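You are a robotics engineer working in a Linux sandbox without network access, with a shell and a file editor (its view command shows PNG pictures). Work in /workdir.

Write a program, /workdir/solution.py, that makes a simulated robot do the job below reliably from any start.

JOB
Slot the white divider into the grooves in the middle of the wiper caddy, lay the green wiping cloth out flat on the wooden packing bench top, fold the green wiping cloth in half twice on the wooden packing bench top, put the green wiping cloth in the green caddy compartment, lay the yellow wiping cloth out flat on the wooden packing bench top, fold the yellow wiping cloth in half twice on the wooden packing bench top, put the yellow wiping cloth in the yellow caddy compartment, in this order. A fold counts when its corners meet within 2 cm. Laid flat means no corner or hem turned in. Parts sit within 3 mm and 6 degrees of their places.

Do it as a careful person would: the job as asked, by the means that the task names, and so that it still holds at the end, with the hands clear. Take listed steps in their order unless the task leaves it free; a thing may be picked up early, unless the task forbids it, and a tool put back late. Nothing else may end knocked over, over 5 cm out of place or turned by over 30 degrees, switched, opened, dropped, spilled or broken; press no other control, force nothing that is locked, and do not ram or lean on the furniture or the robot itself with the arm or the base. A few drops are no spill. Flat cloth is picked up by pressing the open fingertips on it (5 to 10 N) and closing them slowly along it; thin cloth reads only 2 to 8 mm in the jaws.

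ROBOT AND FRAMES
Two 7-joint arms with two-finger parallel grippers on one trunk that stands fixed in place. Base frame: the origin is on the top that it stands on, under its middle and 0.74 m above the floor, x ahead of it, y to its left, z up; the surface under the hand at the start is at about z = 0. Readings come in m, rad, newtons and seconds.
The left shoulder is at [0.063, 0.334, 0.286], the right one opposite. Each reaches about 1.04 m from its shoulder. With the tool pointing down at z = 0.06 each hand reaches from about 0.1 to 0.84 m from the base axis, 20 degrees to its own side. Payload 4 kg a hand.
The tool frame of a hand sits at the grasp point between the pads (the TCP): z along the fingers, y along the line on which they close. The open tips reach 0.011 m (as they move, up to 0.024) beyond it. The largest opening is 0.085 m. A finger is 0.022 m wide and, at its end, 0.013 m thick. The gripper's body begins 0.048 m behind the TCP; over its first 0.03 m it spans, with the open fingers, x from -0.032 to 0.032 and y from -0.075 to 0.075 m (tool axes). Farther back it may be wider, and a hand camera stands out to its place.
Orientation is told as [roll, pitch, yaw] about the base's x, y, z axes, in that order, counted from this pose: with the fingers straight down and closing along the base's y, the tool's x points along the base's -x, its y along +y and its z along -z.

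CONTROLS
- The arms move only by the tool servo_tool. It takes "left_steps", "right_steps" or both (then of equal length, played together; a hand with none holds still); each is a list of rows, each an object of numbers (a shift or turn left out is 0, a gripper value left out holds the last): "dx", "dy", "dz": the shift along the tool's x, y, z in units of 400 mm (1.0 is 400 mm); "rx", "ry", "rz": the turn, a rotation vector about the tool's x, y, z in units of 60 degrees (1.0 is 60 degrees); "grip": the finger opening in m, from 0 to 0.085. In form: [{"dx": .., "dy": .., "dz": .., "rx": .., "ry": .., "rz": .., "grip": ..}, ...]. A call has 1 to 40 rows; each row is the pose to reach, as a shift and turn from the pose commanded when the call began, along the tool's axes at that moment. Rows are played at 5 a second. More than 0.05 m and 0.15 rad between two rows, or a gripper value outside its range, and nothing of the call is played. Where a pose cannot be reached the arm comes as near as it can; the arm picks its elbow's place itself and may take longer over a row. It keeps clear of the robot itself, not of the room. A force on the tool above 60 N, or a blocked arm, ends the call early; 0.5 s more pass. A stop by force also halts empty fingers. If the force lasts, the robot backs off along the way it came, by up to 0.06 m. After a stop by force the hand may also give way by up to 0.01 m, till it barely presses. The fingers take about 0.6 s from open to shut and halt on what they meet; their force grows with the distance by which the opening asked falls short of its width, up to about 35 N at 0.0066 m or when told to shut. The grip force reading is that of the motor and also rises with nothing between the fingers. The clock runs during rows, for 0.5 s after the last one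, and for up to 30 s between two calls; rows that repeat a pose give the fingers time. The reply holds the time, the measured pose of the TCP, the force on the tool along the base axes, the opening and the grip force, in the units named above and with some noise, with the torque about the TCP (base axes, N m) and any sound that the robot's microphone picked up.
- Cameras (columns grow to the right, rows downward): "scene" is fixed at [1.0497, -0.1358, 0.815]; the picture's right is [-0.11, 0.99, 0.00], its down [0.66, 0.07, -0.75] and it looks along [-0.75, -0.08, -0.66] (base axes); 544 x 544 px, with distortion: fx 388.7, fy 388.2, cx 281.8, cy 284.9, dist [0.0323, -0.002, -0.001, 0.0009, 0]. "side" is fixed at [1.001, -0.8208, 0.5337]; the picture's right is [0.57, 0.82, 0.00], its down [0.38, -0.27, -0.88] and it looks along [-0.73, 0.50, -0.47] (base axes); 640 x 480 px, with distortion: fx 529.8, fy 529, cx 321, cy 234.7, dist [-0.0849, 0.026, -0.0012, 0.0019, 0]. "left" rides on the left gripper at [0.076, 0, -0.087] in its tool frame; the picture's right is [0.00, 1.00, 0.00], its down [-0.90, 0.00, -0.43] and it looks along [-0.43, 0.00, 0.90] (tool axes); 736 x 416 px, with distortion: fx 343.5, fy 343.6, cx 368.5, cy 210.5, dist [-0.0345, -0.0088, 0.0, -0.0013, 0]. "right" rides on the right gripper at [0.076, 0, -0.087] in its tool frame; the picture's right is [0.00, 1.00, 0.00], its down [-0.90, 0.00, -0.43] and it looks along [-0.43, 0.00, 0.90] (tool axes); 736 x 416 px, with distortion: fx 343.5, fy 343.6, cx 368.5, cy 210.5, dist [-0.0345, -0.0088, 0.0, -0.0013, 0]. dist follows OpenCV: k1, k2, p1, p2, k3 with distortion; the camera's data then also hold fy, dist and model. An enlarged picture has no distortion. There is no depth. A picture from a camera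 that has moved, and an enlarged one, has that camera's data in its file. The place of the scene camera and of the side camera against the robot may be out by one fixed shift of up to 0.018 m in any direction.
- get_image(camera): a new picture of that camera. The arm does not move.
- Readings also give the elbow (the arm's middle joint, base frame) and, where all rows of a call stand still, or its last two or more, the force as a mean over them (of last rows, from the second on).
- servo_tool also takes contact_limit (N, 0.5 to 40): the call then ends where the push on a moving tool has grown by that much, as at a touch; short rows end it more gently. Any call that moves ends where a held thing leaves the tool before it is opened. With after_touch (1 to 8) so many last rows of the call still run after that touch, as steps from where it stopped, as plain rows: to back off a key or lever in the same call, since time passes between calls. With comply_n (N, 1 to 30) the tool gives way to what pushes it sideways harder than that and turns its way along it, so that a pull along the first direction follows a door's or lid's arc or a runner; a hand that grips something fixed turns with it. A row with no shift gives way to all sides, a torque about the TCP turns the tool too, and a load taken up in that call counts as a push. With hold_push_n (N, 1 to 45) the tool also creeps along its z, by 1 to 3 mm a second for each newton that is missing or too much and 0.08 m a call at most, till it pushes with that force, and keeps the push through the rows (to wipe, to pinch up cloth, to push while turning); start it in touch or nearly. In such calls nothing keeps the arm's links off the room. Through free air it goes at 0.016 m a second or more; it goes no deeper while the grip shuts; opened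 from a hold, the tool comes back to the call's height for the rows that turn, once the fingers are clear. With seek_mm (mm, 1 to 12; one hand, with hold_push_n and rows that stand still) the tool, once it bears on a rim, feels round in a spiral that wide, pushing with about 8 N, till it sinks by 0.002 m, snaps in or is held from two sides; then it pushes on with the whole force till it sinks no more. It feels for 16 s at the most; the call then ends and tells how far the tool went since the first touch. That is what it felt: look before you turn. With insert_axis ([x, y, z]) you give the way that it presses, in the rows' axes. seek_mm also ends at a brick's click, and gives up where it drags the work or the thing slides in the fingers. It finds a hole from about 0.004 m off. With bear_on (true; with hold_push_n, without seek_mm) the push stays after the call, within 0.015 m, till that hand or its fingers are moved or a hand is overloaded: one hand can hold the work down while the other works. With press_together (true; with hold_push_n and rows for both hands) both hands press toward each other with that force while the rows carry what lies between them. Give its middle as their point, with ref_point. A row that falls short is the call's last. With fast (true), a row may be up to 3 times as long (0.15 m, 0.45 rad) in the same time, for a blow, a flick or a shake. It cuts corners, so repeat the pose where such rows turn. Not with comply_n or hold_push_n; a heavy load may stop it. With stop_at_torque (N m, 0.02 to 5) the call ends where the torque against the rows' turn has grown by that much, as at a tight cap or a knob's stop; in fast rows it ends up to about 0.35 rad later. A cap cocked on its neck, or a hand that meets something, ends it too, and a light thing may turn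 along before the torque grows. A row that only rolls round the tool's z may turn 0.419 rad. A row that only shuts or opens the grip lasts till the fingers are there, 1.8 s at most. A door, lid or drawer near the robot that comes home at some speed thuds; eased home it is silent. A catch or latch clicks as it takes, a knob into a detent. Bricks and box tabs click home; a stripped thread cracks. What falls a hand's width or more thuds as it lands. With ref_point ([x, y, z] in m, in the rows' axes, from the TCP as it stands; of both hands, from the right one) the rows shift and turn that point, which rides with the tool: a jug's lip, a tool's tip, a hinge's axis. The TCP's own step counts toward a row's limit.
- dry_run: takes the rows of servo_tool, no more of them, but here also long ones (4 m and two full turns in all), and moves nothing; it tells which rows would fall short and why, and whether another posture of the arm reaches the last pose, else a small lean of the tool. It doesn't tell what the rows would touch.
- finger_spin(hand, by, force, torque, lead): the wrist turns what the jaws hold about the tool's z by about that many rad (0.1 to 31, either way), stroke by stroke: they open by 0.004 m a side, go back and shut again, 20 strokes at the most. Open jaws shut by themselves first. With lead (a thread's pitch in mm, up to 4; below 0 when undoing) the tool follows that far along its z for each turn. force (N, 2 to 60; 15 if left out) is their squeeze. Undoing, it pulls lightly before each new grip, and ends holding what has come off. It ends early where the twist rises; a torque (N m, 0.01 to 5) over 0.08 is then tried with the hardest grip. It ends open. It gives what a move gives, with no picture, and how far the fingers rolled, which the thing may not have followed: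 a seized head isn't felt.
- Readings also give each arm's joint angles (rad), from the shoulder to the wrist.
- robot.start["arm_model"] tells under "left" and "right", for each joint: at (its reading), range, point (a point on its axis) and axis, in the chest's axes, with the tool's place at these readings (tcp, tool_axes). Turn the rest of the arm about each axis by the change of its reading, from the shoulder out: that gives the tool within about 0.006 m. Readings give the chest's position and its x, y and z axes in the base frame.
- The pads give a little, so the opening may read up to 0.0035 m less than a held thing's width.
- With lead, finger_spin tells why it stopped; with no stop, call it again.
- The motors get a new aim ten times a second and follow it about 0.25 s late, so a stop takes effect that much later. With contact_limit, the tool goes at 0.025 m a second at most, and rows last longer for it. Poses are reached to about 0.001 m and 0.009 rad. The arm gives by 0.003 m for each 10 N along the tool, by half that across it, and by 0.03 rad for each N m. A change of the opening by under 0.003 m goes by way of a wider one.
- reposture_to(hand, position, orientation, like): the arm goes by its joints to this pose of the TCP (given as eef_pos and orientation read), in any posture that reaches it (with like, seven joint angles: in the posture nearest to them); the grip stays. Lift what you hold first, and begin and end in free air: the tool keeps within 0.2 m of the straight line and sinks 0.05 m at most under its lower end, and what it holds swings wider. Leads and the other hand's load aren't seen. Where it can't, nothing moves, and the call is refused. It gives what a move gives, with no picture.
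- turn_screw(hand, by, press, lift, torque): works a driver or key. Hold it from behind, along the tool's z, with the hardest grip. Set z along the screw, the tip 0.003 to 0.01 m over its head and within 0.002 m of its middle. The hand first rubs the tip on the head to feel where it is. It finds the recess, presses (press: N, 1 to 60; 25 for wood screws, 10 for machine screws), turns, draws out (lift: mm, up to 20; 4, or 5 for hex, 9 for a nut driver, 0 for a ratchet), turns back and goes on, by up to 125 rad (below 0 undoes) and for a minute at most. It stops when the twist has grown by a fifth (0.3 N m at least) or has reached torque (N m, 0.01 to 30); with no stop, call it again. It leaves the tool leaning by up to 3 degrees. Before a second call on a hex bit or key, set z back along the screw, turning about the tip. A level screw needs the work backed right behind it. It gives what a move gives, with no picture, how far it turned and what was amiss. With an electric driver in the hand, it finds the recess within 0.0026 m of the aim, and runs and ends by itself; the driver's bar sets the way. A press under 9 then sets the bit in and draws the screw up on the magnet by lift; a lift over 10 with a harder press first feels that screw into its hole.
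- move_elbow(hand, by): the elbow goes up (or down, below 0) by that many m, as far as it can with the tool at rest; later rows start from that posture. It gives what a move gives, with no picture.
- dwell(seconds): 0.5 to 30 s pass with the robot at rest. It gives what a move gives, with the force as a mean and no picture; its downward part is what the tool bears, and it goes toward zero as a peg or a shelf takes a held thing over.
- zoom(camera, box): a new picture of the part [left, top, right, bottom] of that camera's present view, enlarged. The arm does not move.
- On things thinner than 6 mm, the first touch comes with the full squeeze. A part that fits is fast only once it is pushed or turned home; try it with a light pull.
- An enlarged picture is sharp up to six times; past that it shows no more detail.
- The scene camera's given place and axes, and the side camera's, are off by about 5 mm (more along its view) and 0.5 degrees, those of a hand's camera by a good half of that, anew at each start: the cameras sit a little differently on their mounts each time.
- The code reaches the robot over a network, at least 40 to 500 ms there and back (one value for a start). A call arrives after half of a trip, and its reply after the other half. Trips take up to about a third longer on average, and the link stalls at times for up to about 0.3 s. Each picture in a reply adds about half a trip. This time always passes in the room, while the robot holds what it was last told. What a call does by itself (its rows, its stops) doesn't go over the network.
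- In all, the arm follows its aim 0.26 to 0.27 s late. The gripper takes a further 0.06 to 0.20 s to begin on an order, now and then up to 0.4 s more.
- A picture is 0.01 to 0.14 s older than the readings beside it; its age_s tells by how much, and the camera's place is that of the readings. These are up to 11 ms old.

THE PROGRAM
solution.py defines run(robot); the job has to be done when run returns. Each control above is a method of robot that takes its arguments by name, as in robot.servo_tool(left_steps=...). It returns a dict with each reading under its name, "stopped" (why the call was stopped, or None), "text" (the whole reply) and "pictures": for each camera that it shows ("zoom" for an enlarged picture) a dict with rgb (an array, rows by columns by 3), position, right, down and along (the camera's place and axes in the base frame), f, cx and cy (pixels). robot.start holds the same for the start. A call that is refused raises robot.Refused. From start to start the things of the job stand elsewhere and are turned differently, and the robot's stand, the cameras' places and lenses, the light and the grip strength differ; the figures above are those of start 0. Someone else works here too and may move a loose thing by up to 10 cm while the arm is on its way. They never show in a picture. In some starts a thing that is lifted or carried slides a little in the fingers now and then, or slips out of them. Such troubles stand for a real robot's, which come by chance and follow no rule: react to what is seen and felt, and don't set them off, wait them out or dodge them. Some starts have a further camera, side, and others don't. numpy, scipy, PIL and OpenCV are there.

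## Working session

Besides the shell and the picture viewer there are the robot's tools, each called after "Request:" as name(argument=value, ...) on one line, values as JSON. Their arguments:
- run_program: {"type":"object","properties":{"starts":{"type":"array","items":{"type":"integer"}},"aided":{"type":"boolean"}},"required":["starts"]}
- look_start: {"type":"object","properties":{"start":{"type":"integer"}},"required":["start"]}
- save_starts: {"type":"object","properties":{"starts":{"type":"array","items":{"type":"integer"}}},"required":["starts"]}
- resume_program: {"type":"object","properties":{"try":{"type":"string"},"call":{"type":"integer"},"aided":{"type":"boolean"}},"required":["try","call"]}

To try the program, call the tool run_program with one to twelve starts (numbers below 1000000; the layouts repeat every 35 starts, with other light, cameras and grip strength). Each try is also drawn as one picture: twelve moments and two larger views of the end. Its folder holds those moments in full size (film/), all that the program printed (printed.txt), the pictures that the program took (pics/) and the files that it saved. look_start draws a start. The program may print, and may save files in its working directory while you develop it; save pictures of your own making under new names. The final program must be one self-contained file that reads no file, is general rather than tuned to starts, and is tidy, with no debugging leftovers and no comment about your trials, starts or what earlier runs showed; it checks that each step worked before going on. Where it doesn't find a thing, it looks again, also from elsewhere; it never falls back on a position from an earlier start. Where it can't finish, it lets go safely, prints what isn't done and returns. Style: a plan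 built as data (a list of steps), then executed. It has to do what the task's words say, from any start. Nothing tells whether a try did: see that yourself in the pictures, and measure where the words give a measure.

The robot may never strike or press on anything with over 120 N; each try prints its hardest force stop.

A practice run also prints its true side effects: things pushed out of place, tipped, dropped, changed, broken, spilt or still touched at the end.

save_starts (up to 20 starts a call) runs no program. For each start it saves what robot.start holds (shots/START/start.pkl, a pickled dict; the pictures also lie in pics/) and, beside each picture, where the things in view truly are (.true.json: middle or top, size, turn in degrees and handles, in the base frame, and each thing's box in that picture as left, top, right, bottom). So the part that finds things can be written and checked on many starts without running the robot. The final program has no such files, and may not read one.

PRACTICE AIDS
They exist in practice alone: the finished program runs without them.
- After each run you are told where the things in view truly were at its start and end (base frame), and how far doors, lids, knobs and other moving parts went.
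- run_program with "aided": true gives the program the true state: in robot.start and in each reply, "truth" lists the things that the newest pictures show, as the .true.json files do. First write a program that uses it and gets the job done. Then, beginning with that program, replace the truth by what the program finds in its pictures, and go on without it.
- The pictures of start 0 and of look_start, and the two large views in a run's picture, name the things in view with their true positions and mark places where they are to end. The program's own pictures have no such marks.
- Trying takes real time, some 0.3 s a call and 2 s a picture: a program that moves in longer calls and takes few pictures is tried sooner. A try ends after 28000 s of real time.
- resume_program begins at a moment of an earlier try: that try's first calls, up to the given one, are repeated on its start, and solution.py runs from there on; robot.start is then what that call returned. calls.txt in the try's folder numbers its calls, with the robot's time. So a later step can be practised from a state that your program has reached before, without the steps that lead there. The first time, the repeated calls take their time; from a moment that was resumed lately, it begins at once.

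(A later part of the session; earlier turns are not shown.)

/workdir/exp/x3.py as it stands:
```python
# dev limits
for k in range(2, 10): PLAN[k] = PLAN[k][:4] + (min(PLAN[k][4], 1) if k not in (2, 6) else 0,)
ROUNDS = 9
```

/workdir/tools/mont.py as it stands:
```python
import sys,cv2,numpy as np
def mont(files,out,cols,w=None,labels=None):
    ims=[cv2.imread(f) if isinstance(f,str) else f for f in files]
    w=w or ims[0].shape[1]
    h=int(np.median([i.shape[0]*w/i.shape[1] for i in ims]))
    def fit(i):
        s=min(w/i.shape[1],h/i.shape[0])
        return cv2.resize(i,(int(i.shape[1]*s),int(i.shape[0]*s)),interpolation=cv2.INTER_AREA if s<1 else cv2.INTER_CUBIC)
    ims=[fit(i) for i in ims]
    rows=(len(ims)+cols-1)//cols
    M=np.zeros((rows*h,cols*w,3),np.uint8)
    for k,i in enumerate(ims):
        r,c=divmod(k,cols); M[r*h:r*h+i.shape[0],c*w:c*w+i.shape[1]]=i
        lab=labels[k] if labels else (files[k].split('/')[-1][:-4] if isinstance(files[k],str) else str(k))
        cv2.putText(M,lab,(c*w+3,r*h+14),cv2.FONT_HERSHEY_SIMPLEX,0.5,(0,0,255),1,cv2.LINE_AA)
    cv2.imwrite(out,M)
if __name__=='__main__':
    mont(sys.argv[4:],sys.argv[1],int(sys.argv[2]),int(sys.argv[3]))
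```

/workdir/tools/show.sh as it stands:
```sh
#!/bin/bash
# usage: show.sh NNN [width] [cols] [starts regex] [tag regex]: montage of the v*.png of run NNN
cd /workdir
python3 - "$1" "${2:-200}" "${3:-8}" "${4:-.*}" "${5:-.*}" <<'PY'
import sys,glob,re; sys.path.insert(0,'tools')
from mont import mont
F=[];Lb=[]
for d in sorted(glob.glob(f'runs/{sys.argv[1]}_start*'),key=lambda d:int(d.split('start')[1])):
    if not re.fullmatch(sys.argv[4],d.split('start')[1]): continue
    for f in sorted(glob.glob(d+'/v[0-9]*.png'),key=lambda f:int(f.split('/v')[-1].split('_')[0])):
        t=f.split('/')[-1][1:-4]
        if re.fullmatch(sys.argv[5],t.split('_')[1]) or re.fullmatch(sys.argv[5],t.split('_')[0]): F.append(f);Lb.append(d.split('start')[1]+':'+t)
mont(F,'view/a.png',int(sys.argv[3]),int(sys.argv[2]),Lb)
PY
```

```bash
cd /workdir; cat src/a_core.py src/d_plan.py src/z_dev.py; cat tools/build.sh; cat /tmp/sub.py
```

```text
"""Slots the divider into the wiper caddy, then lays out, folds and stows the green and the yellow cloth."""
from contextlib import suppress

import cv2
import numpy as np
from scipy import ndimage
from scipy.spatial.transform import Rotation as Rot

HANDS = ("left", "right")
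SHOULDER = {"left": np.array([0.06, 0.33, 0.286]), "right": np.array([0.06, -0.33, 0.286])}
FINGERS_DOWN = np.diag([-1.0, 1.0, -1.0])
UP = np.array([0.0, 0.0, 1.0])
TIP = 0.024                                    # shut fingertips beyond the TCP
WRIST = 0.31 + TIP                             # wrist joint behind the fingertips
UPPER_ARM, FOREARM = 0.421, 0.314
CAMERA = np.array([0.076, 0.0, -0.087 - TIP])  # hand camera from the fingertips, tool axes
CAMERA_ROOM = 0.16                             # between two hands with a camera between them
BOX = [118, 0, 618, 283]                       # the part of a hand camera's picture that is free of the fingers
CLOSE_BOX = [258, 33, 478, 253]                # the part that a folded cloth fills
WIDE = 0.085
EMPTY = 0.0007                                 # shut jaws that read less hold nothing

CADDY = np.array([0.372, 0.186])
RIM = 0.04
DIVIDER = np.array([0.178, 0.016, 0.036])
SIDE = 0.274                                   # of a cloth
PINCH = 0.042                                  # opening with which cloth is pinched
FLAP = 0.023                                   # by which a folded cloth sticks out over the bench's front edge to be taken
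PUSH = 8                                       # of the fingertips on cloth, in N
CORNER_GAPS = (0.014, 0.017)                   # that the first and the second fold may show
INSET = np.array([0.013, 0.028])               # of a pinch from a corner: along the hem, and across it
ROUNDS = 20                                    # of unfolding, at most
WOOD = np.array([-0.19, 0.25])                 # chroma of the bench top


class Trouble(Exception):
    """A step did not work out."""


# ---------------------------------------------------------------- geometry

def unit(v):
    return np.asarray(v, float) / max(np.linalg.norm(v), 1e-12)


def distance(a, b):
    return float(np.linalg.norm(np.asarray(a) - b))


def heading(v):
    return float(np.arctan2(v[1], v[0]))


def along(angle):
    return np.array([np.cos(angle), np.sin(angle)])


def at(xy, z=0.0):
    return np.array([xy[0], xy[1], z], float)


def wrap(angle, period=2 * np.pi):
    return (angle + period / 2) % period - period / 2


def cross(a, b):
    return a[..., 0] * b[..., 1] - a[..., 1] * b[..., 0]


def turned(angle):
    return Rot.from_rotvec([0, 0, angle]).as_matrix()


def bearing(hand, p):
    return heading(np.asarray(p)[:2] - SHOULDER[hand][:2])


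class Pose:
    """The place of the shut fingertips. They point down, are turned by yaw, then lean toward `lean` by its length."""

    def __init__(self, p, yaw, lean=(0.0, 0.0)):
        self.p, self.yaw, self.lean = np.array(p, float), float(yaw), np.array(lean, float)
        self.R = Rot.from_rotvec([self.lean[1], -self.lean[0], 0]).as_matrix() @ turned(self.yaw) @ FINGERS_DOWN
        self.tcp = self.p - TIP * self.R[:, 2]

    @staticmethod
    def of(tcp, R, near):
        lean = unit(R[:2, 2]) * np.arccos(np.clip(-R[2, 2], -1, 1))
        upright = Rot.from_rotvec([-lean[1], lean[0], 0]).as_matrix() @ R @ FINGERS_DOWN
        return Pose(tcp + TIP * R[:, 2], near + wrap(heading(upright[:, 0]) - near), lean)

    def to(self, p):
        return Pose(p, self.yaw, self.lean)

    def by(self, shift):
        return self.to(self.p + shift)

    def mix(self, other, s):
        return Pose(*(a + s * (b - a) for a, b in ((self.p, other.p), (self.yaw, other.yaw), (self.lean, other.lean))))

    def angle_to(self, other):
        return float(Rot.from_matrix(self.R.T @ other.R).magnitude())


def stretch(hand, pose):
    """How far the wrist is from the shoulder."""
    return distance(pose.p - WRIST * pose.R[:, 2], SHOULDER[hand])


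def within_reach(hand, pose):
    """The pose, leaned out or in just so far that the wrist is in the arm's range."""
    out = along(bearing(hand, pose.p))
    for extra in sorted(np.arange(-1.2, 1.2, 0.02), key=abs):
        trial = Pose(pose.p, pose.yaw, pose.lean + extra * out)
        if 0.253 < stretch(hand, trial) < 0.71:
            return trial
    return pose


def jaw_yaw(hand, p, closing, near=None):
    """Of the two yaws that close the jaws along that heading, the one that suits the wrist."""
    near = bearing(hand, p) + np.pi if near is None else near
    return near + wrap(closing + np.pi / 2 - near, np.pi)


def splay(places):
    """Leans for hands at those places: where they are close together, they lean apart to make room for a camera."""
    if len(places) == 1:
        return {h: np.zeros(2) for h in places}
    line = (places["left"] - places["right"])[:2]
    need = np.clip((CAMERA_ROOM - np.linalg.norm(line)) / 0.12, 0, 0.66)
    right = max(need / 2, min(need, 0.2))
    return {"left": -unit(line) * (need - right), "right": unit(line) * right}


def shortfall(opening):
    """How far open fingertips stay behind shut ones."""
    return float(np.interp(opening, [0, 0.03, 0.05, 0.07, 0.085], [0, 0.0005, 0.003, 0.0075, 0.013]))


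def overhead(hand, xy, height, facing):
    """The pose that has the hand's camera at that height over xy, the top of its picture toward `facing`.
    Near the trunk the camera stays farther ahead and looks back."""
    ahead = max((0.3 if abs(xy[1] - SHOULDER[hand][1]) < 0.25 else 0.2) - xy[0], 0)
    pose = Pose(at(xy, height) + (ahead, 0, 0), facing + np.pi, along(facing) * 0.24 - (np.arctan2(ahead, height), 0))
    return within_reach(hand, pose.by(-pose.R @ CAMERA))


def hand_outline(pose, opening):
    """The outermost points of fingers, gripper body and camera."""
    sizes = ((0.011, opening / 2 + 0.013, 0), (0.018, opening / 2 + 0.025, -0.04), (0.032, 0.075, -0.072))
    points = [(a * x, b * y, z) for x, y, z in sizes for a in (1, -1) for b in (1, -1)]
    points += [CAMERA + (0.02, b * 0.03, 0.015) for b in (1, -1)]
    return pose.p + np.array(points) @ pose.R.T


# ---------------------------------------------------------------- the robot

class Bot:
    """Moves the hands by poses in the base frame and takes corrected pictures."""

    def __init__(self, robot):
        self.robot, self.last = robot, robot.start
        self.aim, self.gains, self.bias = {}, {}, {}
        self.shut = set()
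        for hand in HANDS:
            self.aim[hand] = self.pose(hand)

    def pose(self, hand):
        tcp = np.array(self.last[hand + "_eef_pos"], float)
        R = Rot.from_euler("xyz", self.last[hand + "_orientation"]).as_matrix() @ FINGERS_DOWN
        q = self.last[hand + "_joint angles"]
        roll = (q[6] + q[4] * np.cos(q[5])) * (1 if hand == "right" else -1)
        return Pose.of(tcp, R, self.aim[hand].yaw if hand in self.aim else bearing(hand, tcp) + np.pi + roll)

    def gap(self, hand):
        return self.last[hand + "_finger_gap"]

    def holds(self, *hands):
        return all(hand in self.shut and self.gap(hand) > EMPTY for hand in hands)

    def rows(self, hand, path):
        start, rows = self.aim[hand], []
        for pose, opening in path:
            shift = start.R.T @ (pose.tcp - start.tcp) / 0.4
            turn = Rot.from_matrix(start.R.T @ pose.R).as_rotvec() / np.radians(60)
            rows.append(dict(zip(("dx", "dy", "dz", "rx", "ry", "rz"), map(float, (*shift, *turn)))))
            if opening is not None:
                rows[-1]["grip"] = float(np.clip(opening, 0, WIDE))
        return rows

    def lead_in(self, paths, longest):
        """The paths, with steps of no more than that many rows' length put before them from where the hands are."""
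        n = int(max(max(distance(self.aim[h].tcp, paths[h][0][0].tcp) / 0.0495, self.aim[h].angle_to(paths[h][0][0]) / 0.148) for h in paths) / longest)
        return {h: [(self.aim[h].mix(path[0][0], k / (2 * n + 1)), path[0][1]) for k in range(1, 2 * n + 1)] + path for h, path in paths.items()}

    def play(self, paths, **options):
        """Plays lists of (pose, opening), one for each hand. Tells whether a touch that was asked for ended them."""
        while any(paths.values()):
            paths, end = self.lead_in(paths, 3 if "fast" in options else 1), 1
            while all(end < min(len(path), 40) and self.aim[h].angle_to(path[end][0]) < 2.9 for h, path in paths.items()):
                end += 1
            try:
                self.last = self.robot.servo_tool(**{h + "_steps": self.rows(h, paths[h][:end]) for h in paths}, **options)
            except self.robot.Refused as refusal:
                raise Trouble(refusal) from refusal
            stopped, short = self.last["stopped"], False
            for hand in paths:
                (goal, opening), got = paths[hand][end - 1], self.pose(hand)
                miss, twist = distance(got.p, goal.p), got.angle_to(goal)
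                self.aim[hand] = got
                short |= not options and (miss > 0.025 or twist > 0.2)
                if opening is not None:
                    (self.shut.discard if opening else self.shut.add)(hand)
                if (stopped and "contact_limit" not in options) or (not options and (miss > 0.012 or twist > 0.08)):  # dev
                    note(self, f"  !{hand} p={r3(got.p)} miss={miss:.3f} {twist:.2f} f={self.last[hand + '_ft_force']} gap={self.gap(hand)} q={np.round(self.last[hand + '_joint angles'], 2).tolist()} {stopped}")  # dev
            lost = bool(stopped) and "left the tool" in stopped
            if lost and not self.shut & set(paths):
                end = 1 + min(range(end), key=lambda k: sum(distance(paths[h][k][0].p, self.aim[h].p) for h in paths))
            elif stopped and not lost and "contact_limit" in options:
                return True
            elif stopped or short:
                raise Trouble(stopped or "an arm fell short of its pose")
            paths = {h: path[end:] for h, path in paths.items()}
        return False

    def move(self, *legs, step=0.044, hold=0, **options):
        """Goes straight from leg to leg. A leg maps hands to a pose, or to a pose and an opening."""
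        now = {h: self.aim[h] for h in HANDS if any(h in leg for leg in legs)}
        paths = {h: [] for h in now}
        for leg in legs:
            goals = {h: leg.get(h, now[h]) for h in now}
            goals = {h: g if isinstance(g, tuple) else (g, None) for h, g in goals.items()}
            n = 1
            for h, (goal, _) in goals.items():
                turn = np.hypot(goal.yaw - now[h].yaw, distance(goal.lean, now[h].lean))
                n = max(n, int(np.ceil(max(distance(goal.p, now[h].p) / step, turn / 0.14))))
            while any(now[h].mix(g, k / n).angle_to(now[h].mix(g, (k + 1) / n)) > 0.145
                      for h, (g, _) in goals.items() for k in range(n)):
                n += 1
            for h, (goal, opening) in goals.items():
                paths[h] += [(now[h].mix(goal, (k + 1) / n), opening) for k in range(n)]
                now[h] = goal
        return self.play({h: path + path[-1:] * hold for h, path in paths.items()}, **options)

    def grip(self, opening, *hands):
        self.move({h: (self.aim[h], opening) for h in hands})

    def rise(self, height, *hands):
        self.move({h: within_reach(h, self.aim[h].by(UP * max(height - self.aim[h].p[2], 0))) for h in hands})

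    def settle(self, hand):
        """Brings an elbow that has wandered sideways back over its arm."""
        q, pose = np.array(self.last[hand + "_joint angles"]), self.pose(hand)
        if abs(q[2]) < 0.5:
            return
        wrist = pose.p - WRIST * pose.R[:, 2] - SHOULDER[hand]
        span = np.linalg.norm(wrist)
        lift = np.arccos(wrist[2] / span) - np.arccos(np.clip((UPPER_ARM ** 2 + span ** 2 - FOREARM ** 2) / (2 * UPPER_ARM * span), -1, 1))
        swing = heading(wrist) * (1 if hand == "right" else -1)
        like = [swing, lift, 0, q[3], 0, np.pi - lift - q[3], q[6] + q[4] * np.cos(q[5])]
        try:
            self.last = self.robot.reposture_to(hand=hand, position=self.last[hand + "_eef_pos"],
                                                orientation=self.last[hand + "_orientation"], like=list(map(float, like)))
            self.aim[hand] = self.pose(hand)
        except self.robot.Refused:
            self.last = self.robot.move_elbow(hand=hand, by=0.2)
        note(self, "settle", hand, np.round(q, 1).tolist(), np.round(like, 1).tolist(), np.round(self.last[hand + "_joint angles"], 1).tolist())  # dev

    def picture(self, camera, box=None):
        if box is None:
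            pic = self.robot.get_image(camera=camera)["pictures"][camera]
        else:
            pic = self.robot.zoom(camera=camera, box=box)["pictures"]["zoom"]
        return {**pic, "rgb": (pic["rgb"] * self.gains.get(camera, 1)).astype(np.uint8),
                "position": pic["position"] - self.bias.get(camera, np.zeros(3)) @ camera_axes(pic)}

    def calibrate(self, camera, pic, error):
        """Takes up a level error in what that picture showed."""
        self.bias[camera] = self.bias.get(camera, 0) + camera_axes(pic) @ at(error)


# ---------------------------------------------------------------- the plan

COLOURS = ("green", "yellow")

# Each step: what it is, what does it and with what, how many steps to go back when it fails, how often it may fail.
PLAN = [
    ("find the caddy and the cloths", Job.survey, (), 0, 3),
    ("slot the divider into the caddy", Job.slot_divider, (), 1, 8),
]
for _colour in COLOURS:
    PLAN += [
        (f"lay the {_colour} cloth out flat", Job.lay_flat, (_colour,), 0, 1),
        (f"fold the {_colour} cloth in half", Job.fold_once, (_colour,), 1, 5),
        (f"fold the {_colour} cloth in half again", Job.fold_again, (_colour,), 2, 5),
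        (f"put the {_colour} cloth in its compartment", Job.stow, (_colour,), 3, 4),
    ]


def run(robot):
    job, index, failures = Job(robot), 0, [0] * len(PLAN)
    while index < len(PLAN):
        text, action, arguments, back, allowed = PLAN[index]
        try:
            note(job.bot, "STEP", text)  # dev
            action(job, *arguments)
            index += 1
        except (Trouble, robot.Refused) as trouble:
            print(f"Could not {text}: {trouble}.")
            note(job.bot, "FAILED", trouble)  # dev
            job.let_go()
            failures[index] += 1
            if failures[index] > allowed:
                break
            index -= back
    for text, *_ in PLAN[index:]:
        print("Not done:", text)


_LOG = open("log.txt", "a")
_N = [0]
_CAM = {}
def r3(x):
    return np.round(np.array(x, float), 3).tolist()
def note(bot, *a):
    print(f"[{bot.last['time_s']:.0f}]", *a, file=_LOG, flush=True)
def keep(im, tag):
    _N[0] += 1
    cv2.imwrite(f"v{_N[0]:02d}_{tag}.png", im)
    return _N[0]
def draw(bot, view, tag):
    m = view.map
    im = np.ascontiguousarray(m.rgb[..., ::-1].transpose(1, 0, 2)[::-1, ::-1])
    P = lambda p: tuple(int(round(300 - x * 1000)) for x in (np.asarray(p)[:2] - m.centre)[::-1])
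    for c in view.corners[:5]:
        cv2.circle(im, P(c.tip), 2, (0, 0, 255), -1)
        x, y = P(c.tip - 0.016 * unit(c.back + c.ahead))
        cv2.putText(im, f"{c.flaw:.1f}", (x - 14, y + 5), 0, 0.6, (255, 0, 0), 1, cv2.LINE_AA)
    x, y = np.clip(P(view.centre), 200, 400)
    n = keep(im[y - 200:y + 200, x - 200:x + 200], tag)
    _CAM["last"] = (im, P, x, y, f"v{n:02d}_{tag}.png")
    note(bot, f"look {n} {tag} area {view.area / SIDE ** 2:.3f} at {r3(view.centre)} flaws {np.round([c.flaw for c in view.corners[:4]], 1).tolist()} hems {np.round([h[0] for h in view.hems()[:1]], 1).tolist()} box {r3(view.box()[2])} misfit {r3(view.misfit())} relief {view.relief():.2f}")
def mark(grabs):
    im, P, x, y, name = _CAM["last"]
    for h, g in grabs.items():
        cv2.line(im, P(g.p + g.R[:, 1] * PINCH / 2), P(g.p - g.R[:, 1] * PINCH / 2), (0, 0, 255) if h == "left" else (255, 0, 255), 3)
    cv2.imwrite(name, im[y - 200:y + 200, x - 200:x + 200])
def snap(bot, tag, point, half=0.22, cam=None):
    cam = cam or SIDE_CAM(bot)
    pic = bot.robot.start["pictures"].get(cam) or _CAM.get(cam) or _CAM.setdefault(cam, bot.picture(cam))
    u = project(pic, point); r = half * pic["f"] / distance(point, pic["position"])
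    H, W = pic["rgb"].shape[:2]
    u = np.clip(u, r, [W - r, H - r])
    keep(cv2.resize(bot.picture(cam, [int(v) for v in (*(u - r), *(u + r))])["rgb"][..., ::-1], (400, 400)), tag)
_run = run
def run(robot):
    import traceback
    try:
        _run(robot)
    except Exception as e:
        print(traceback.format_exc()[-900:], file=_LOG, flush=True); print("EXC", repr(e)[:150])
def SIDE_CAM(bot):
    if "has" not in _CAM:
        try: _CAM["side"] = bot.picture("side"); _CAM["has"] = True
        except Exception: _CAM["has"] = False
    return "side" if _CAM["has"] else "scene"
def fine(pic, view, z, colour):
    import pickle
    pickle.dump(({**pic, "rgb": cv2.imencode(".jpg", pic["rgb"], [1, 96])[1]}, colour, view.map.centre, z), open(f"w{_N[0]:02d}.pkl", "wb"))
    if z > 0.005:
        keep(np.ascontiguousarray(Map(pic, view.centre, z, 0.1, 0.0005).rgb[..., ::-1].transpose(1, 0, 2)[::-1, ::-1]), "fine")
def own(bot, h, tag):
    keep(cv2.resize(bot.picture(h, [160, 0, 576, 416])["rgb"][..., ::-1], (400, 400)), tag)
def raw(bot, h, tag, *extra):
    import pickle
    pic = bot.picture(h)
    n = keep(cv2.resize(pic["rgb"][:, 160:576, ::-1], (400, 400)), tag)
    pickle.dump(({**pic, "rgb": cv2.imencode(".jpg", pic["rgb"], [1, 96])[1]}, bot.aim[h].p, bot.gap(h), *extra), open(f"r{n:02d}.pkl", "wb"))
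#!/bin/bash
# build.sh [extra.py]: dev build ; build.sh final: the tidy file
cd /workdir
if [ "$1" = final ]; then cat src/a_core.py src/b_vision.py src/c_job.py src/d_plan.py | grep -v '# dev$' > solution.py
else cat src/a_core.py src/b_vision.py src/c_job.py src/d_plan.py src/z_dev.py $1 > solution.py; fi
python3 -m py_compile solution.py && (python3 -m pyflakes solution.py 2>/dev/null; true)
python3 tools/names.py $([ "$1" = final ] && echo u)
def sub(f,a,b,n=1):
    s=open(f).read()
    assert s.count(a)>=1,(f,a)
    assert n==0 or s.count(a)==n,(f,a,s.count(a))
    open(f,'w').write(s.replace(a,b))
def between(f,a,b,new):
    s=open(f).read(); i=s.index(a); j=s.index(b,i) if b else len(s)
    open(f,'w').write(s[:i]+new+s[j:])
A,B,C,D,Z=[f'/workdir/src/{x}.py' for x in('a_core','b_vision','c_job','d_plan','z_dev')]
```

```bash
cd /workdir; sed -n 272,348p src/c_job.py; cat runs/107_start8/log.txt | tail -40; nproc; cat /tmp/x3.py /tmp/x4.py /tmp/xi.py
```

```text
    def draw_in(self, held, length, margin, low):
        """Hangs cloth of that length beyond the bench's front edge and draws it in over it, which opens out its corners."""
        y, top = self.work[1], max(pose.p[2] for pose in held.values())
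        self.carry(held, (self.edge + 0.035, y, top), step=0.04, hold=2)
        path = ((-0.043, 0.92 * length), (0.33 * length, 0.54 * length), (0.8 * length, low + 0.016), (length + margin, low))
        self.carry(held, *((self.edge - 0.008 - back, y, z) for back, z in path), step=0.027, hold=1)

    def draw_out(self, held):
        """Lays the hanging cloth down from the back of the work place to its front."""
        end = self.edge - 0.065
        self.carry(held, (end - 0.3, self.work[1], 0.28), step=0.04, hold=2)
        path = ((0.3, 0.26), (0.22, 0.23), (0.12, 0.125), (0.03, 0.045), (0, 0.03))
        self.carry(held, *((end - back, self.work[1], z) for back, z in path), step=0.027, hold=1)

    def spread(self, poses, way, strokes):
        """Presses the fingertips on the bench and plays strokes of (opening, shift along `way`)."""
        def pressed(pose, gap, shift):
            return pose.to(at(pose.p[:2] + way * shift, 0.011 * np.sin(np.linalg.norm(pose.lean)) - 0.001 - shortfall(gap))), gap

        self.bot.play({h: [pressed(pose, *s) for s in (strokes[0], *strokes, strokes[-1])] for h, pose in poses.items()})
        note(self.bot, "spread", [(r3(self.bot.aim[h].p[2]), self.bot.last[h + "_ft_force"][2]) for h in poses])  # dev
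        self.bot.rise(0.12, *poses)

    def smooth_out(self, way, *hands):
        """Lets go at the bench: the margin is laid down ahead, and the opening fingers smooth the pinched crest out."""
        bot = self.bot
        bot.move(*({h: bot.aim[h].to(at(bot.aim[h].p[:2] - way * back, z)) for h in hands} for back, z in ((0.004, 0.014), (0.01, 0.005))))
        strokes = [(0, 0), (0, 0.007), (0, 0.014)] + [(gap, 0.014 + gap / 2) for gap in np.linspace(0.007, 0.056, 8)]
        room = max(s for s in np.linspace(0, 1, 6) if not s or all(stretch(h, bot.aim[h].by(at(way * 0.04 * s))) > 0.235 for h in hands))
        self.spread(self.held(*hands), way, [(gap, shift * room) for gap, shift in strokes])

    def iron(self, place, way):
        """Holds the cloth with one finger and strokes a crease out with the other one. Tells whether there was room."""
        start = place - 0.028 * way
        for width in (0.08, 0.068, 0.056):
            for hand in sorted(HANDS, key=lambda h: abs(distance(start, SHOULDER[h][:2]) - 0.45)):
                pose = self.pinch_pose(hand, start, way)
                end = pose and pose.by(at(way * width / 2))
                if pose and self.is_clear(end, width) and 0.245 < stretch(hand, end) < 0.725:
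                    note(self.bot, "IRON", hand, r3(way), width)  # dev
                    mark({hand: pose})  # dev
                    self.approach({hand: pose}, 0.004)
                    self.spread({hand: pose}, way, [(gap, gap / 2) for gap in np.linspace(0.004, width, 10)])
                    return True
        return False

    def drop(self, way, *hands):
        """Opens the fingers just above the bench and draws them off the cloth."""
        bot = self.bot
        bot.grip(0.035, *hands)
        bot.move(*({h: within_reach(h, bot.aim[h].by(at(way * 0.015, z))) for h in hands} for z in (0.02, 0.12)))

    def let_go(self):
        """Puts down whatever the hands hold and takes them up."""
        bot = self.bot
        for hand in HANDS:
            if not bot.holds(hand):
                with suppress(Trouble):
                    if hand in bot.shut:
                        bot.grip(0.05, hand)
                    bot.rise(0.15, hand)
                    bot.move({hand: self.parked(hand)})
        holding = [h for h in HANDS if bot.holds(h)]
        with suppress(Trouble):
            if any(bot.aim[h].p[2] > 0.13 or bot.aim[h].p[0] > self.edge - 0.038 for h in holding):
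                bot.rise(0.42, *holding)
                self.draw_in(self.held(*holding), SIDE, 0.04, 0.04)
        for hand in holding:
            with suppress(Trouble):
                bot.grip(0.05, hand)
                bot.rise(0.18, hand)
        for hand in HANDS:
            bot.settle(hand)

    # ------------------------------------------------------------ laying a cloth out flat

[138] FLAT
[150] pinch [('l', [0.478, 0.064, 0.002], [0.006, -0.004], 0.0023), ('r', [0.229, 0.04, 0.002], [0.002, 0.004], 0.0023)]
[163] look 4 g area 0.512 at [0.424, 0.086] flaws [1.6, 1.7, 1.9, 2.9] hems [2.7] box [0.277, 0.138] misfit [0.005, 0.004] relief 0.11
[163] FOLD 1 extra [0.005, 0.002] overhang 0.003 gap 0.01 misfit [0.005, 0.004] relief 0.109
[163] EDGE 0.567 0.567 off [-0.027, -0.004] -0.016 droop 0.0
[176] look 5 g area 0.509 at [0.449, 0.089] flaws [1.7, 2.0, 2.1, 2.6] hems [3.0] box [0.274, 0.138] misfit [0.008, 0.003] relief 0.12
[176] EDGE 0.568 0.567 off [-0.002, -0.002] -0.01 droop 0.003
[188] scooped 0.003 32.8 [-0.4, 0.4, 3.5] lean 0.53
[192] placed 0.0022 0.12 [0.451, 0.088] -0.01
[202] look 7 g area 0.258 at [0.378, 0.088] flaws [1.8, 2.1, 3.0, 5.5] hems [8.3] box [0.14, 0.138] misfit [0.004, 0.005] relief 0.62
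[202] FOLD 2 extra [0.004, 0.002] overhang 0.006 gap 0.0 misfit [0.004, 0.005] relief 0.616
[218] settle left [1.7, -0.9, 1.2, 2.1, 0.6, 1.4, 1.0] [-0.4, 0.1, 0.0, 2.1, 0.0, 1.0, 1.1] [-0.9, 0.1, -0.6, 2.0, -0.2, 1.1, 2.0]
[218] caddy [0.345, 0.314] -0.007
[218] EDGE 0.567 0.567 off [-0.142, -0.002] -0.004 droop 0.0
[234] settle left [1.0, 0.8, 0.8, 1.0, -0.3, 1.6, -1.9] [0.7, 0.7, 0.0, 1.0, 0.0, 1.4, -1.9] [0.8, 0.7, 0.2, 1.0, 0.1, 1.6, -2.2]
[234] look 10 g area 0.258 at [0.519, 0.09] flaws [1.8, 2.0, 3.1, 5.2] hems [8.6] box [0.14, 0.138] misfit [0.004, 0.005] relief 0.55
[234] EDGE 0.568 0.567 off [-0.002, 0.0] 0.0 droop -0.0
[245] scooped 0.0079 21.8 [1.0, -0.5, 0.4] lean 0.54
 "solution.py", line 1295, in run
    _run(robot)
    ~~~~^^^^^^^
  File "solution.py", line 1351, in _run
    def _run(robot): go(robot, 1)
                     ~~^^^^^^^^^^
  File "solution.py", line 1350, in go
    job.half["green"] = half; job.stow("green")
                              ~~~~~~~~^^^^^^^^^
  File "solution.py", line 1203, in stow
    _, u = self.take_at_edge(colour)
           ~~~~~~~~~~~~~~~~~^^^^^^^^
  File "solution.py", line 1179, in take_at_edge
    elif self.scoop(centre + u * (edge - centre[0]) / u[0], u):
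         ~~~~~~~~~~^^^^^^^^^^^^^^^^^^^^^^^^^^^^^^^^^^^^^^^^^^^
  File "solution.py", line 1162, in scoop
    bot.play({"left": rows[::-1] + [(above, WIDE)]})
    ~~~~~~~~^^^^^^^^^^^^^^^^^^^^^^^^^^^^^^^^^^^^^^^^
  File "solution.py", line 206, in play
    raise Trouble(refusal) from refusal
<run_path>.Trouble: row 20 steps farther than a row can; nothing moved

2
# dev limits: go on after a poor fold so that later steps get tried
_check = Job.check_fold
def _lenient(self, colour, folds, *a, **k):
    try: _check(self, colour, folds, *a, **k)
    except Trouble as t:
        note(self.bot, "POOR", t)
        if "smooth" in str(t) and not k: raise
Job.check_fold = _lenient
_look = Job.look
def _limited(self, *a, **k):
    if self.bot.last["time_s"] > LIMIT: raise SystemError("dev time limit")
    return _look(self, *a, **k)
Job.look = _limited
LIMIT = 1000
# dev limits: go on after a poor fold so that later steps get tried
_check = Job.check_fold
def _lenient(self, colour, folds, *a, **k):
    try: _check(self, colour, folds, *a, **k)
    except Trouble as t:
        note(self.bot, "POOR", t)
        if "smooth" in str(t) and not k: raise
Job.check_fold = _lenient
_look = Job.look
def _limited(self, *a, **k):
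    if self.bot.last["time_s"] > LIMIT: raise SystemError("dev time limit")
    return _look(self, *a, **k)
Job.look = _limited
LIMIT = 1000
LIMIT = 600
del PLAN[6:]
for k in range(3, 6): PLAN[k] = PLAN[k][:4] + (0,)
def setup(robot, caddy=(0.345, 0.315), work=(0.4, 0.04), side=-1, edge=0.567, where=None):
    job = Job(robot); job.place_caddy(np.array(caddy), 0.0); job.edge = edge; job.lane = 0.09; job.work = np.array(work); job.side = side
    job.half = {"green": 1, "yellow": -1}; job.length = 0.274
    for h in HANDS:
        job.bot.gains[h] = white_balance(job.bot.picture(h), job.bot.aim[h].p[:2] * (0.8, 0.5))
    job.where["green"] = job.work if where is None else np.array(where)
    return job
def feel(job, hand, y):
    bot = job.bot; p = Pose((0.585, y, 0.08), np.pi)
    bot.move({hand: (p, 0)}, {hand: p.by(-0.092 * UP)}, hold=1)
    bot.move({hand: bot.aim[hand].by((-0.03, 0, 0))}, contact_limit=4)
    note(bot, "feel", np.round(bot.aim[hand].p, 4), bot.last[hand + "_ft_force"])
    bot.move({hand: p.by(-0.092 * UP)}, {hand: p}); bot.shut.clear()
def go(robot, half=1, f=False):
    job = setup(robot); job.lay_flat("green")
    with suppress(Trouble): job.fold_once("green")
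    if f: feel(job, "right", -0.26)
    with suppress(Trouble): job.fold_again("green")
    job.half["green"] = half; job.stow("green")
def go3(robot, half=1):
    job = setup(robot); job.lay_flat("green")
    with suppress(Trouble): job.fold_once("green")
    with suppress(Trouble): job.fold_again("green")
    for k, (ahead, push) in enumerate(((0.04, 8), (0.0, 4), (-0.035, 14))):
        centre, (u, v), size = job.view.box()
        shift = (job.brink + FLAP - centre[0] - size[0] / 2) / (3 - k) * along(0)
        job.slide(centre + ahead * u, shift, push=push)
        job.where["green"] = centre + shift
        job.look("green", 0.007, 0.36, close=True)
        note(job.bot, "SLIDE", r3(shift), "moved", r3(job.view.box()[0] - centre), r3(job.view.box()[2]), r3(job.view.corner_gaps(-u)))
    job.half["green"] = half; job.stow("green")
def go(robot, half=1):
    job = setup(robot); job.lay_flat("green")
    with suppress(Trouble): job.fold_once("green")
    with suppress(Trouble): job.fold_again("green")
    job.half["green"] = half; job.stow("green")
```

```bash
cd /workdir; cat src/b_vision.py
```

```text
# ---------------------------------------------------------------- pictures

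def camera_axes(pic):
    return np.array([pic[k] for k in ("right", "down", "along")])


def project(pic, points):
    x, y, depth = np.moveaxis((np.asarray(points, float) - pic["position"]) @ camera_axes(pic).T, -1, 0)
    x, y = x / np.maximum(depth, 1e-3), y / np.maximum(depth, 1e-3)
    k1, k2, p1, p2, k3 = pic.get("dist", np.zeros(5))
    r2 = np.minimum(x * x + y * y, 2.5)
    k = 1 + r2 * (k1 + r2 * (k2 + r2 * k3))
    x, y = x * k + 2 * p1 * x * y + p2 * (r2 + 2 * x * x), y * k + p1 * (r2 + 2 * y * y) + 2 * p2 * x * y
    return np.stack([pic["cx"] + pic["f"] * x, pic["cy"] + pic.get("fy", pic["f"]) * y], -1)


def chroma(rgb):
    r, g, b = np.moveaxis(np.log(rgb.astype(np.float32) + 4), -1, 0)
    return np.stack([g - r, g - b], -1)


def warmth(rgb):
    return chroma(rgb) @ [-1, 1]


def colour_mask(rgb, colour):
    over_red, over_blue = np.moveaxis(chroma(cv2.GaussianBlur(rgb, (0, 0), 0.7)), -1, 0)
    if colour == "green":
        return (over_red > 0.172) & (over_blue > 0.05)
    return (over_blue + 0.8 * over_red > 0.4) & (over_blue > 0.42) & (over_red < 0.17)


def largest(mask):
    labels, n = ndimage.label(mask)
    return labels == 1 + np.argmax(np.bincount(labels.ravel())[1:]) if n else mask


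def outline_of(mask, place, step):
    """The anticlockwise outline of a mask, in points that are one step apart."""
    c = max(cv2.findContours(mask.astype(np.uint8), cv2.RETR_EXTERNAL, cv2.CHAIN_APPROX_NONE)[0], key=len)[:, 0]
    c = place(ndimage.gaussian_filter1d(c.astype(float), 1.0, axis=0, mode="wrap"))
    c = c if cross(c, np.roll(c, -1, 0)).sum() > 0 else c[::-1]
    c = np.vstack([c, c[:1]])
    s = np.r_[0, np.cumsum(np.linalg.norm(np.diff(c, axis=0), axis=1))]
    return np.stack([np.interp(np.arange(0, s[-1], step), s, column) for column in c.T], 1)


def turning(outline, span):
    """How far an outline turns left within `span` points before and after each of its points."""
    a, b = outline - np.roll(outline, span, 0), np.roll(outline, -span, 0) - outline
    return np.arctan2(cross(a, b), (a * b).sum(1))


def fit_line(points):
    """The middle, the direction from first to last, and the scatter."""
    middle = points.mean(0)
    u = np.linalg.svd(points - middle, full_matrices=False)[2][0]
    u = u if u @ (points[-1] - points[0]) > 0 else -u
    return middle, u, float(np.sqrt(np.mean(cross(points - middle, u) ** 2)))


class Map:
    """A picture redrawn as a map of a level plane. Its columns count along `angle`, its rows a quarter turn left."""

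    def __init__(self, pic, centre, z, half, step=0.001, angle=0.0):
        self.centre, self.step = np.array(centre[:2], float), step
        self.axes = np.array([along(angle), along(angle + np.pi / 2)])
        self.middle = np.round(np.broadcast_to(half, 2) / step)
        self.xy = self.place(np.stack(np.meshgrid(*(np.arange(2 * n + 1) for n in self.middle)), -1))
        u = project(pic, np.dstack([self.xy, np.full(self.xy.shape[:2], z)])).astype(np.float32)
        self.seen = ((u > 1) & (u < np.array(pic["rgb"].shape[1::-1]) - 2)).all(-1)
        self.rgb = cv2.remap(pic["rgb"], u[..., 0], u[..., 1], cv2.INTER_LINEAR)

    def place(self, cells):
        return self.centre + (cells - self.middle) * self.step @ self.axes

    def sample(self, image, xy):
        cells = (np.asarray(xy) - self.centre) @ self.axes.T / self.step + self.middle
        return ndimage.map_coordinates(image.astype(np.float32), [cells[..., 1], cells[..., 0]], order=1, mode="nearest")

    def mean(self, image, size, shift=(0, 0)):
        """For each cell, the mean of the image over a box of that size that lies that far from the cell."""
        box = cv2.blur(image.astype(np.float32), tuple(int(round(s / self.step)) | 1 for s in size))
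        return ndimage.shift(box, -np.round(np.array(shift[::-1]) / self.step), order=0)


def best_match(pic, centre, z, half, score):
    """The best (value, place, angle) of a score that is worked out on maps turned every way."""
    found = []
    for angle in np.radians(np.arange(-90, 90, 5)):
        m = Map(pic, centre, z, half, 0.003, angle)
        values = score(m)
        cell = np.unravel_index(values.argmax(), values.shape)
        found.append((float(values[cell]), m.xy[cell], angle))
    return max(found, key=lambda f: f[0])


# ---------------------------------------------------------------- bench, caddy and divider

def white_balance(pic, centre):
    """Gains that give the bench top its usual colour."""
    m = Map(pic, centre, 0, (0.18, 0.3), 0.004)
    tints = chroma(m.rgb)[m.seen & (warmth(m.rgb) > 0.2)]
    mode = np.median(tints, 0)
    for _ in range(5):
        mode = tints[np.linalg.norm(tints - mode, axis=1) < 0.1].mean(0)
    red, blue = np.exp(mode - WOOD)
    return np.array([red, 1, blue]) / max(red, 1, blue)


def bench_share(pic, centre):
    """How much of a cloth's room about that place shows bare bench."""
    m = Map(pic, centre, 0, SIDE / 2 + 0.02, 0.004)
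    return float(((warmth(m.rgb) > 0.1) & m.seen).mean())


def front_edge(pic, near, span):
    """The x at which the bench top ends, within that span of that place."""
    m = Map(pic, near, 0, (span, 0.015))
    profile = np.median(warmth(m.rgb).clip(0) * m.seen, 0)
    return m.xy[0, np.nonzero(profile >= 0.5 * np.percentile(profile, 75))[0][-1], 0]


def caddy_score(m):
    wood = (np.linalg.norm(chroma(cv2.blur(m.rgb, (3, 3))) - WOOD, axis=-1) < 0.15) & m.seen
    inside = m.mean(m.seen & ~wood, CADDY - 0.02)
    flanks = [m.mean(wood, (CADDY[0], 0.012), (0, s * (CADDY[1] / 2 + 0.02))) for s in (1, -1)]
    ends = [m.mean(wood, (0.009, CADDY[1]), (s * (CADDY[0] / 2 + 0.012), 0)) for s in (1, -1)]
    return inside * (0.7 * np.minimum(*flanks) + 0.15 * sum(ends))


def measure_caddy(pic, centre, angle):
    """The middle and direction of the rim's outline, in a picture taken from above its middle."""
    across = np.arange(0.02, -0.02, -0.00025)
    places = np.r_[-0.16:-0.03:0.02, 0.04:0.17:0.02]

    def edge(m, axis, sign, where):
        warm, found = warmth(m.rgb), []
        for t in where:
            xy = (m.centre + m.axes[axis] * sign * (CADDY[axis] / 2 + across[:, None, None])
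                  + m.axes[1 - axis] * (t + np.arange(-4, 5)[:, None] * 0.001))
            fall = -ndimage.gaussian_filter1d(m.sample(warm, xy).mean(1), 3, order=1)
            k = int(np.clip(fall.argmax(), 8, len(fall) - 9))
            weight = np.maximum(fall[k - 8:k + 9] - 0.3 * fall[k], 0)
            found.append(sign * (across[k - 8:k + 9] @ weight / (weight.sum() + 1e-9)))
        return np.array(found)

    for _ in range(3):
        m = Map(pic, centre, RIM, CADDY / 2 + 0.03, 0.0005, angle)
        sides = (edge(m, 1, 1, places) + edge(m, 1, -1, places)) / 2
        ends = [np.median(edge(m, 0, s, (-0.074, -0.066, 0.066, 0.074))) for s in (1, -1)]
        slope = np.median((sides[7:] - sides[:7]) / (places[7:] - places[:7]))
        centre = m.centre + m.axes[0] * np.mean(ends) + m.axes[1] * np.median(sides - slope * places)
        angle += slope
    return centre, angle


def label_side(pic, centre, angle, colour):
    """+1 or -1: the half of the caddy, along its direction, whose floor has a label of that colour."""
    m = Map(pic, centre, 0.004, CADDY / 2 - 0.015, 0.002, angle)
    over_red, over_blue = np.moveaxis(chroma(m.rgb), -1, 0)
    label = (over_blue > 0.18) & ((over_red > 0.2) == (colour == "green"))
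    side = np.sign((m.xy[label] - centre) @ m.axes[0]).sum()
    if abs(side) < 50:
        raise Trouble(f"the {colour} compartment was not found")
    return np.sign(side)


def hide_signs(pic, centre, axes):
    """The picture with the coloured signs on the caddy's end walls painted grey, so that they are not taken for cloth."""
    rgb = pic["rgb"].copy()
    for end in (1, -1):
        box = [at(centre + (end * (CADDY[0] / 2 + x), y) @ axes, z) for x in (-0.007, 0.004) for y in (-0.066, 0.066) for z in (0.012, 0.047)]
        pixels = project(pic, box)
        if np.abs(pixels).max() < 4 * len(rgb):
            cv2.fillConvexPoly(rgb, cv2.convexHull(pixels.round().astype(np.int32)), (90, 90, 90))
    return {**pic, "rgb": rgb}


def whiteness(m):
    return m.rgb.min(-1).astype(np.float32) * m.seen


def divider_score(m):
    white = whiteness(m)
    lift = m.mean(white, (0.03, 0.008)) - np.maximum(*(m.mean(white, (0.03, 0.009), (0, s)) for s in (-0.036, 0.036)))
    parts = [m.mean(lift, (0, 0), (s, 0)) for s in (-0.06, -0.03, 0, 0.03, 0.06)]
    beyond = np.maximum(*(m.mean(lift, (0, 0), (s, 0)) for s in (-0.125, 0.125)))
    return (np.min(parts, 0) + np.mean(parts, 0) - np.maximum(beyond, 0)) / 2


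def measure_divider(pic, centre, angle, z=DIVIDER[2]):
    """The middle, direction, length and width of the divider's top face."""
    m = Map(pic, centre, z, (0.13, 0.06), 0.0005, angle)
    white = cv2.GaussianBlur(whiteness(m), (0, 0), 1)
    top = np.percentile(white[100:141, 160:361], 80)
    points = m.xy[largest(ndimage.binary_opening(white > (top + np.median(white)) / 2, iterations=3))]
    if len(points) < 500:
        return centre, angle, 0.0, 0.0
    centre, u, _ = fit_line(points)
    s, t = (points - centre) @ u, cross(u, points - centre)
    ends = np.percentile(s[np.abs(t) <= max(0.0015, np.percentile(np.abs(t), 5))], [0.2, 99.8])
    return centre + u * ends.mean(), heading(u), ends[1] - ends[0], t[np.abs(s) < 0.06].std() * np.sqrt(12)


# ---------------------------------------------------------------- cloth

def spot_cloth(pic, centre, colour):
    """Roughly where that cloth lies, or None."""
    m = Map(pic, centre, 0.01, (0.36, 0.6), 0.004)
    mask = largest(ndimage.binary_opening(colour_mask(m.rgb, colour) & m.seen))
    return m.xy[mask].mean(0) if mask.sum() * m.step ** 2 > 0.005 else None


class Site:
    """A place on a cloth's outline, the two ways that lead from it over the cloth, and how unfit it is for a pinch."""

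    def __init__(self, cloth, index, tip, back, ahead, flaw):
        self.index, self.tip, self.back, self.ahead = index, tip, back, ahead
        s, t = np.mgrid[0.005:0.045:0.002, 0.005:0.045:0.002]
        self.flaw = flaw + cloth.map.sample(cloth.shade, tip + s[..., None] * back + t[..., None] * ahead).std() / 0.05

    def ways(self, sense):
        """The way along the outline in that sense, and the way square to it into the cloth."""
        u = self.ahead if sense > 0 else self.back
        return u, sense * np.array([-u[1], u[0]])


class Lying:
    """A cloth seen from above."""

    def __init__(self, pic, colour, centre, z):
        self.pic, self.colour, self.z = pic, colour, z
        m = self.map = Map(pic, centre, z, 0.3)
        self.mask = ndimage.binary_fill_holes(largest(ndimage.binary_opening(colour_mask(m.rgb, colour) & m.seen)))
        self.area = self.mask.sum() * m.step ** 2
        self.found = self.area > 0.005
        if not self.found:
            return
        self.whole = not (self.mask & ~ndimage.binary_erosion(m.seen, iterations=3)).any()
        self.centre = m.xy[self.mask].mean(0)
        self.outline = outline_of(self.mask, m.place, m.step)
        self.shade = cv2.GaussianBlur(np.log(m.rgb.astype(np.float32) + 4).mean(-1), (0, 0), 1.5)
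        self.bend = turning(self.outline, 8)
        vertices = (self.bend == ndimage.maximum_filter1d(self.bend, 17, mode="wrap")) & (self.bend > 0.6)
        self.corners = sorted(map(self.corner, np.nonzero(vertices)[0]), key=lambda c: c.flaw)
        wood = (warmth(cv2.blur(m.rgb, (5, 5))) > 0.1) & ~colour_mask(m.rgb, "yellow")
        self.room = ndimage.distance_transform_edt(ndimage.binary_closing(wood | self.mask, iterations=3)) * m.step

    def room_at(self, xy):
        """How far the nearest thing is that is neither bench top nor this cloth."""
        return float(self.map.sample(self.room, [xy])[0])

    def line(self, index, sense, first, last):
        return fit_line(self.outline[(index + sense * np.arange(first, last)) % len(self.outline)])

    def corner(self, index):
        (a, back, wavy_a), (b, ahead, wavy_b) = self.line(index, -1, 4, 40), self.line(index, 1, 4, 40)
        tip = a + back * cross(b - a, ahead) / (cross(back, ahead) + 1e-12)
        blunt = distance(tip, self.outline[index])
        skew = abs(np.degrees(np.arccos(np.clip(back @ ahead, -1, 1))) - 90)
        flaw = skew / 12 + (wavy_a + wavy_b) / 0.0015 + min(blunt, 0.02) / 0.005
        return Site(self, index, tip if blunt < 0.008 else self.outline[index], back, ahead, flaw)

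    def edge(self, index, sense):
        """A site on the outline from which a straight piece of it runs on in that sense."""
        _, u, wavy = self.line(index, sense, 0, 36)
        return Site(self, index, self.outline[index], *(sense * np.array([-u[1], u[0]]), u)[::sense], 0.8 + wavy / 0.00075)

    def hems(self):
        """(flaw, end, end) for smooth stretches of hem that start at a corner. An end is its place and its two ways."""
        found, count = [], len(self.outline)
        tangent = np.roll(self.outline, -10, 0) - np.roll(self.outline, 10, 0)
        inward = tangent[:, ::-1] * (-1, 1) / np.linalg.norm(tangent, axis=1, keepdims=True)
        band = self.outline[:, None] + inward[:, None] * np.arange(0.005, 0.03, 0.003)[:, None]
        rolled = self.map.sample(self.shade, band).std(1) / 0.025
        for a in self.corners[:4]:
            for sense in (1, -1):
                run = (a.index + sense * np.arange(round(1.08 * SIDE / self.map.step))) % count
                kinks = np.nonzero(np.abs(self.bend[run[22:]]) > 0.55)[0]
                run = run[:kinks[0] + 34] if len(kinks) else run
                sites = [(k, self.edge(run[k], -sense)) for k in range(134, len(run) - 10, 6)]
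                sites += [(k, b) for b in self.corners for k in np.nonzero(run == b.index)[0] if k > 134]
                for k, b in sites:
                    ends, span = [(a.tip, *a.ways(sense)), (b.tip, *b.ways(-sense))], distance(a.tip, b.tip)
                    skew = np.arccos(np.clip(-ends[0][1] @ ends[1][1], -1, 1))
                    flaw = 0.8 * a.flaw + 0.5 * b.flaw + np.median(rolled[run[:k]]) + skew / 0.5 + abs(span - SIDE) / 0.045
                    found.append((flaw, *ends))
        return sorted(found, key=lambda f: f[0])

    def box(self):
        """The middle, the axes (the first one nearest to x) and the size of the rectangle that the outline follows."""
        angle = wrap(np.radians(cv2.minAreaRect(self.outline.astype(np.float32))[2]), np.pi / 2)
        axes = np.array([along(angle), along(angle + np.pi / 2)])
        low, high = np.percentile(self.outline @ axes.T, [8, 92], axis=0)
        return (low + high) / 2 @ axes, axes, high - low

    def misfit(self):
        """How far the outline strays from that rectangle, and how far it stays from the rectangle's corners."""
        centre, axes, size = self.box()
        points = (self.outline - centre) @ axes.T
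        stray = np.abs((np.abs(points) - size / 2).max(1)).max()
        return stray, max(np.linalg.norm(points - size / 2 * (a, b), axis=1).min() for a in (1, -1) for b in (1, -1))

    def overhang(self, size, way):
        """How far apart the corners are that lie that way, by the size of a cloth that was folded to that size.
        The longer half sticks out by half of their distance, and a half that lies askew by all of it."""
        centre, axes, seen = self.box()
        k = int(np.abs(axes @ way).argmax())
        points = (self.outline - centre) @ axes.T * np.sign(axes[k] @ way)
        longer, wider = points[:, k].max() + seen[k] / 2 - size[k], np.ptp(points[points[:, k] > seen[k] / 2 - 0.04, 1 - k]) - size[1 - k]
        return float(np.hypot(2 * max(longer - 0.002, 0), max(wider - 0.002, 0)))

    def corner_gap(self, way):
        """How far apart the layers' corners show in the outline, at the two corners of a folded cloth that lie that way."""
        centre, axes, size = self.box()
        m = Map(self.pic, centre, self.z, size.max() / 2 + 0.05, 0.0004)
        outline = outline_of(largest(ndimage.binary_opening(colour_mask(m.rgb, self.colour) & m.seen)), m.place, m.step)
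        bend = turning(outline, 5)
        tips = outline[(bend == ndimage.maximum_filter1d(bend, 9, mode="wrap")) & (bend > 0.55)]
        corners = sorted((centre + size / 2 * (a, b) @ axes for a in (1, -1) for b in (1, -1)), key=lambda c: -c @ way)
        groups = [tips[np.linalg.norm(tips - corner, axis=1) < 0.045] for corner in corners[:2]]
        return max(max((distance(a, b) for a in group for b in group), default=0.0) for group in groups)

    def tips(self):
        """(shortfall, place, way out) for each corner of a squarish cloth: by how much it stays behind the lines of its hems."""
        centre, axes, size = self.box()
        found = []
        for signs in ((1, 1), (1, -1), (-1, 1), (-1, -1)):
            way = unit(signs @ axes)
            index = int(np.argmin(np.linalg.norm(self.outline - centre - size / 2 * signs @ axes, axis=1)))
            (a, u, _), (b, v, _) = self.line(index, -1, 14, 44), self.line(index, 1, 14, 44)
            tip = a + u * cross(b - a, v) / (cross(u, v) + 1e-12)
            found.append((float(np.linalg.norm(self.outline - tip, axis=1).min()), self.outline[index], way))
        return sorted(found, key=lambda f: -f[0])

    def creases(self):
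        """The shading by creases and lumps, cell by cell."""
        inner = ndimage.binary_erosion(self.mask, iterations=6).astype(np.float32)
        level = cv2.GaussianBlur(self.shade * inner, (0, 0), 20) / (cv2.GaussianBlur(inner, (0, 0), 20) + 1e-6)
        return (self.shade - level) * inner

    def relief(self):
        return float(np.percentile(np.abs(self.creases())[self.mask], 99.8))

    def lump(self):
        """The place of the strongest crease, and the way across it that leads off the cloth."""
        creases = self.creases()
        strength = cv2.GaussianBlur(creases ** 2, (0, 0), 6)
        place = self.map.xy[np.unravel_index(strength.argmax(), strength.shape)]
        near = ndimage.binary_erosion(self.mask, iterations=8) & (np.linalg.norm(self.map.xy - place, axis=-1) < 0.025)
        slopes = np.stack(np.gradient(cv2.GaussianBlur(creases, (0, 0), 1.5))[::-1], -1)[near]
        way = np.linalg.eigh(slopes.T @ slopes)[1][:, 1]
        return place, way * np.sign(way @ (place - self.centre))
```

```bash
cd /workdir; ls runs/107_start8; tools/show.sh 107 400 4 '.*' '(6|7|8|9|10|11|12|13)' ; cat tools/var.sh; grep -h "FOLD 2" runs/10[0-7]*/log.txt | cut -c1-150
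```

```text
calls.txt
film
film.png
log.txt
pics
printed.txt
solution.py
v01_g.png
v02_g.png
v03_g.png
v04_g.png
v05_g.png
v06_shut.png
v07_g.png
v08_fine.png
v09_folded.png
v10_g.png
v11_fine.png
v12_shut.png
w01.pkl
w02.pkl
w03.pkl
w04.pkl
w05.pkl
w07.pkl
w10.pkl
#!/bin/bash
# var.sh lib 'python body of _run'
cd /workdir; cat $1 > /tmp/xv.py; echo "def _run(robot): $2" >> /tmp/xv.py; tools/build.sh /tmp/xv.py
[349] FOLD 2 extra [0.003, 0.002] overhang 0.003 gap 0.0 misfit [0.003, 0.004] relief 0.146
[402] FOLD 2 extra [0.002, 0.004] overhang 0.006 gap 0.0 misfit [0.003, 0.004] relief 0.136
[202] FOLD 2 extra [0.004, 0.002] overhang 0.006 gap 0.0 misfit [0.004, 0.005] relief 0.616
```

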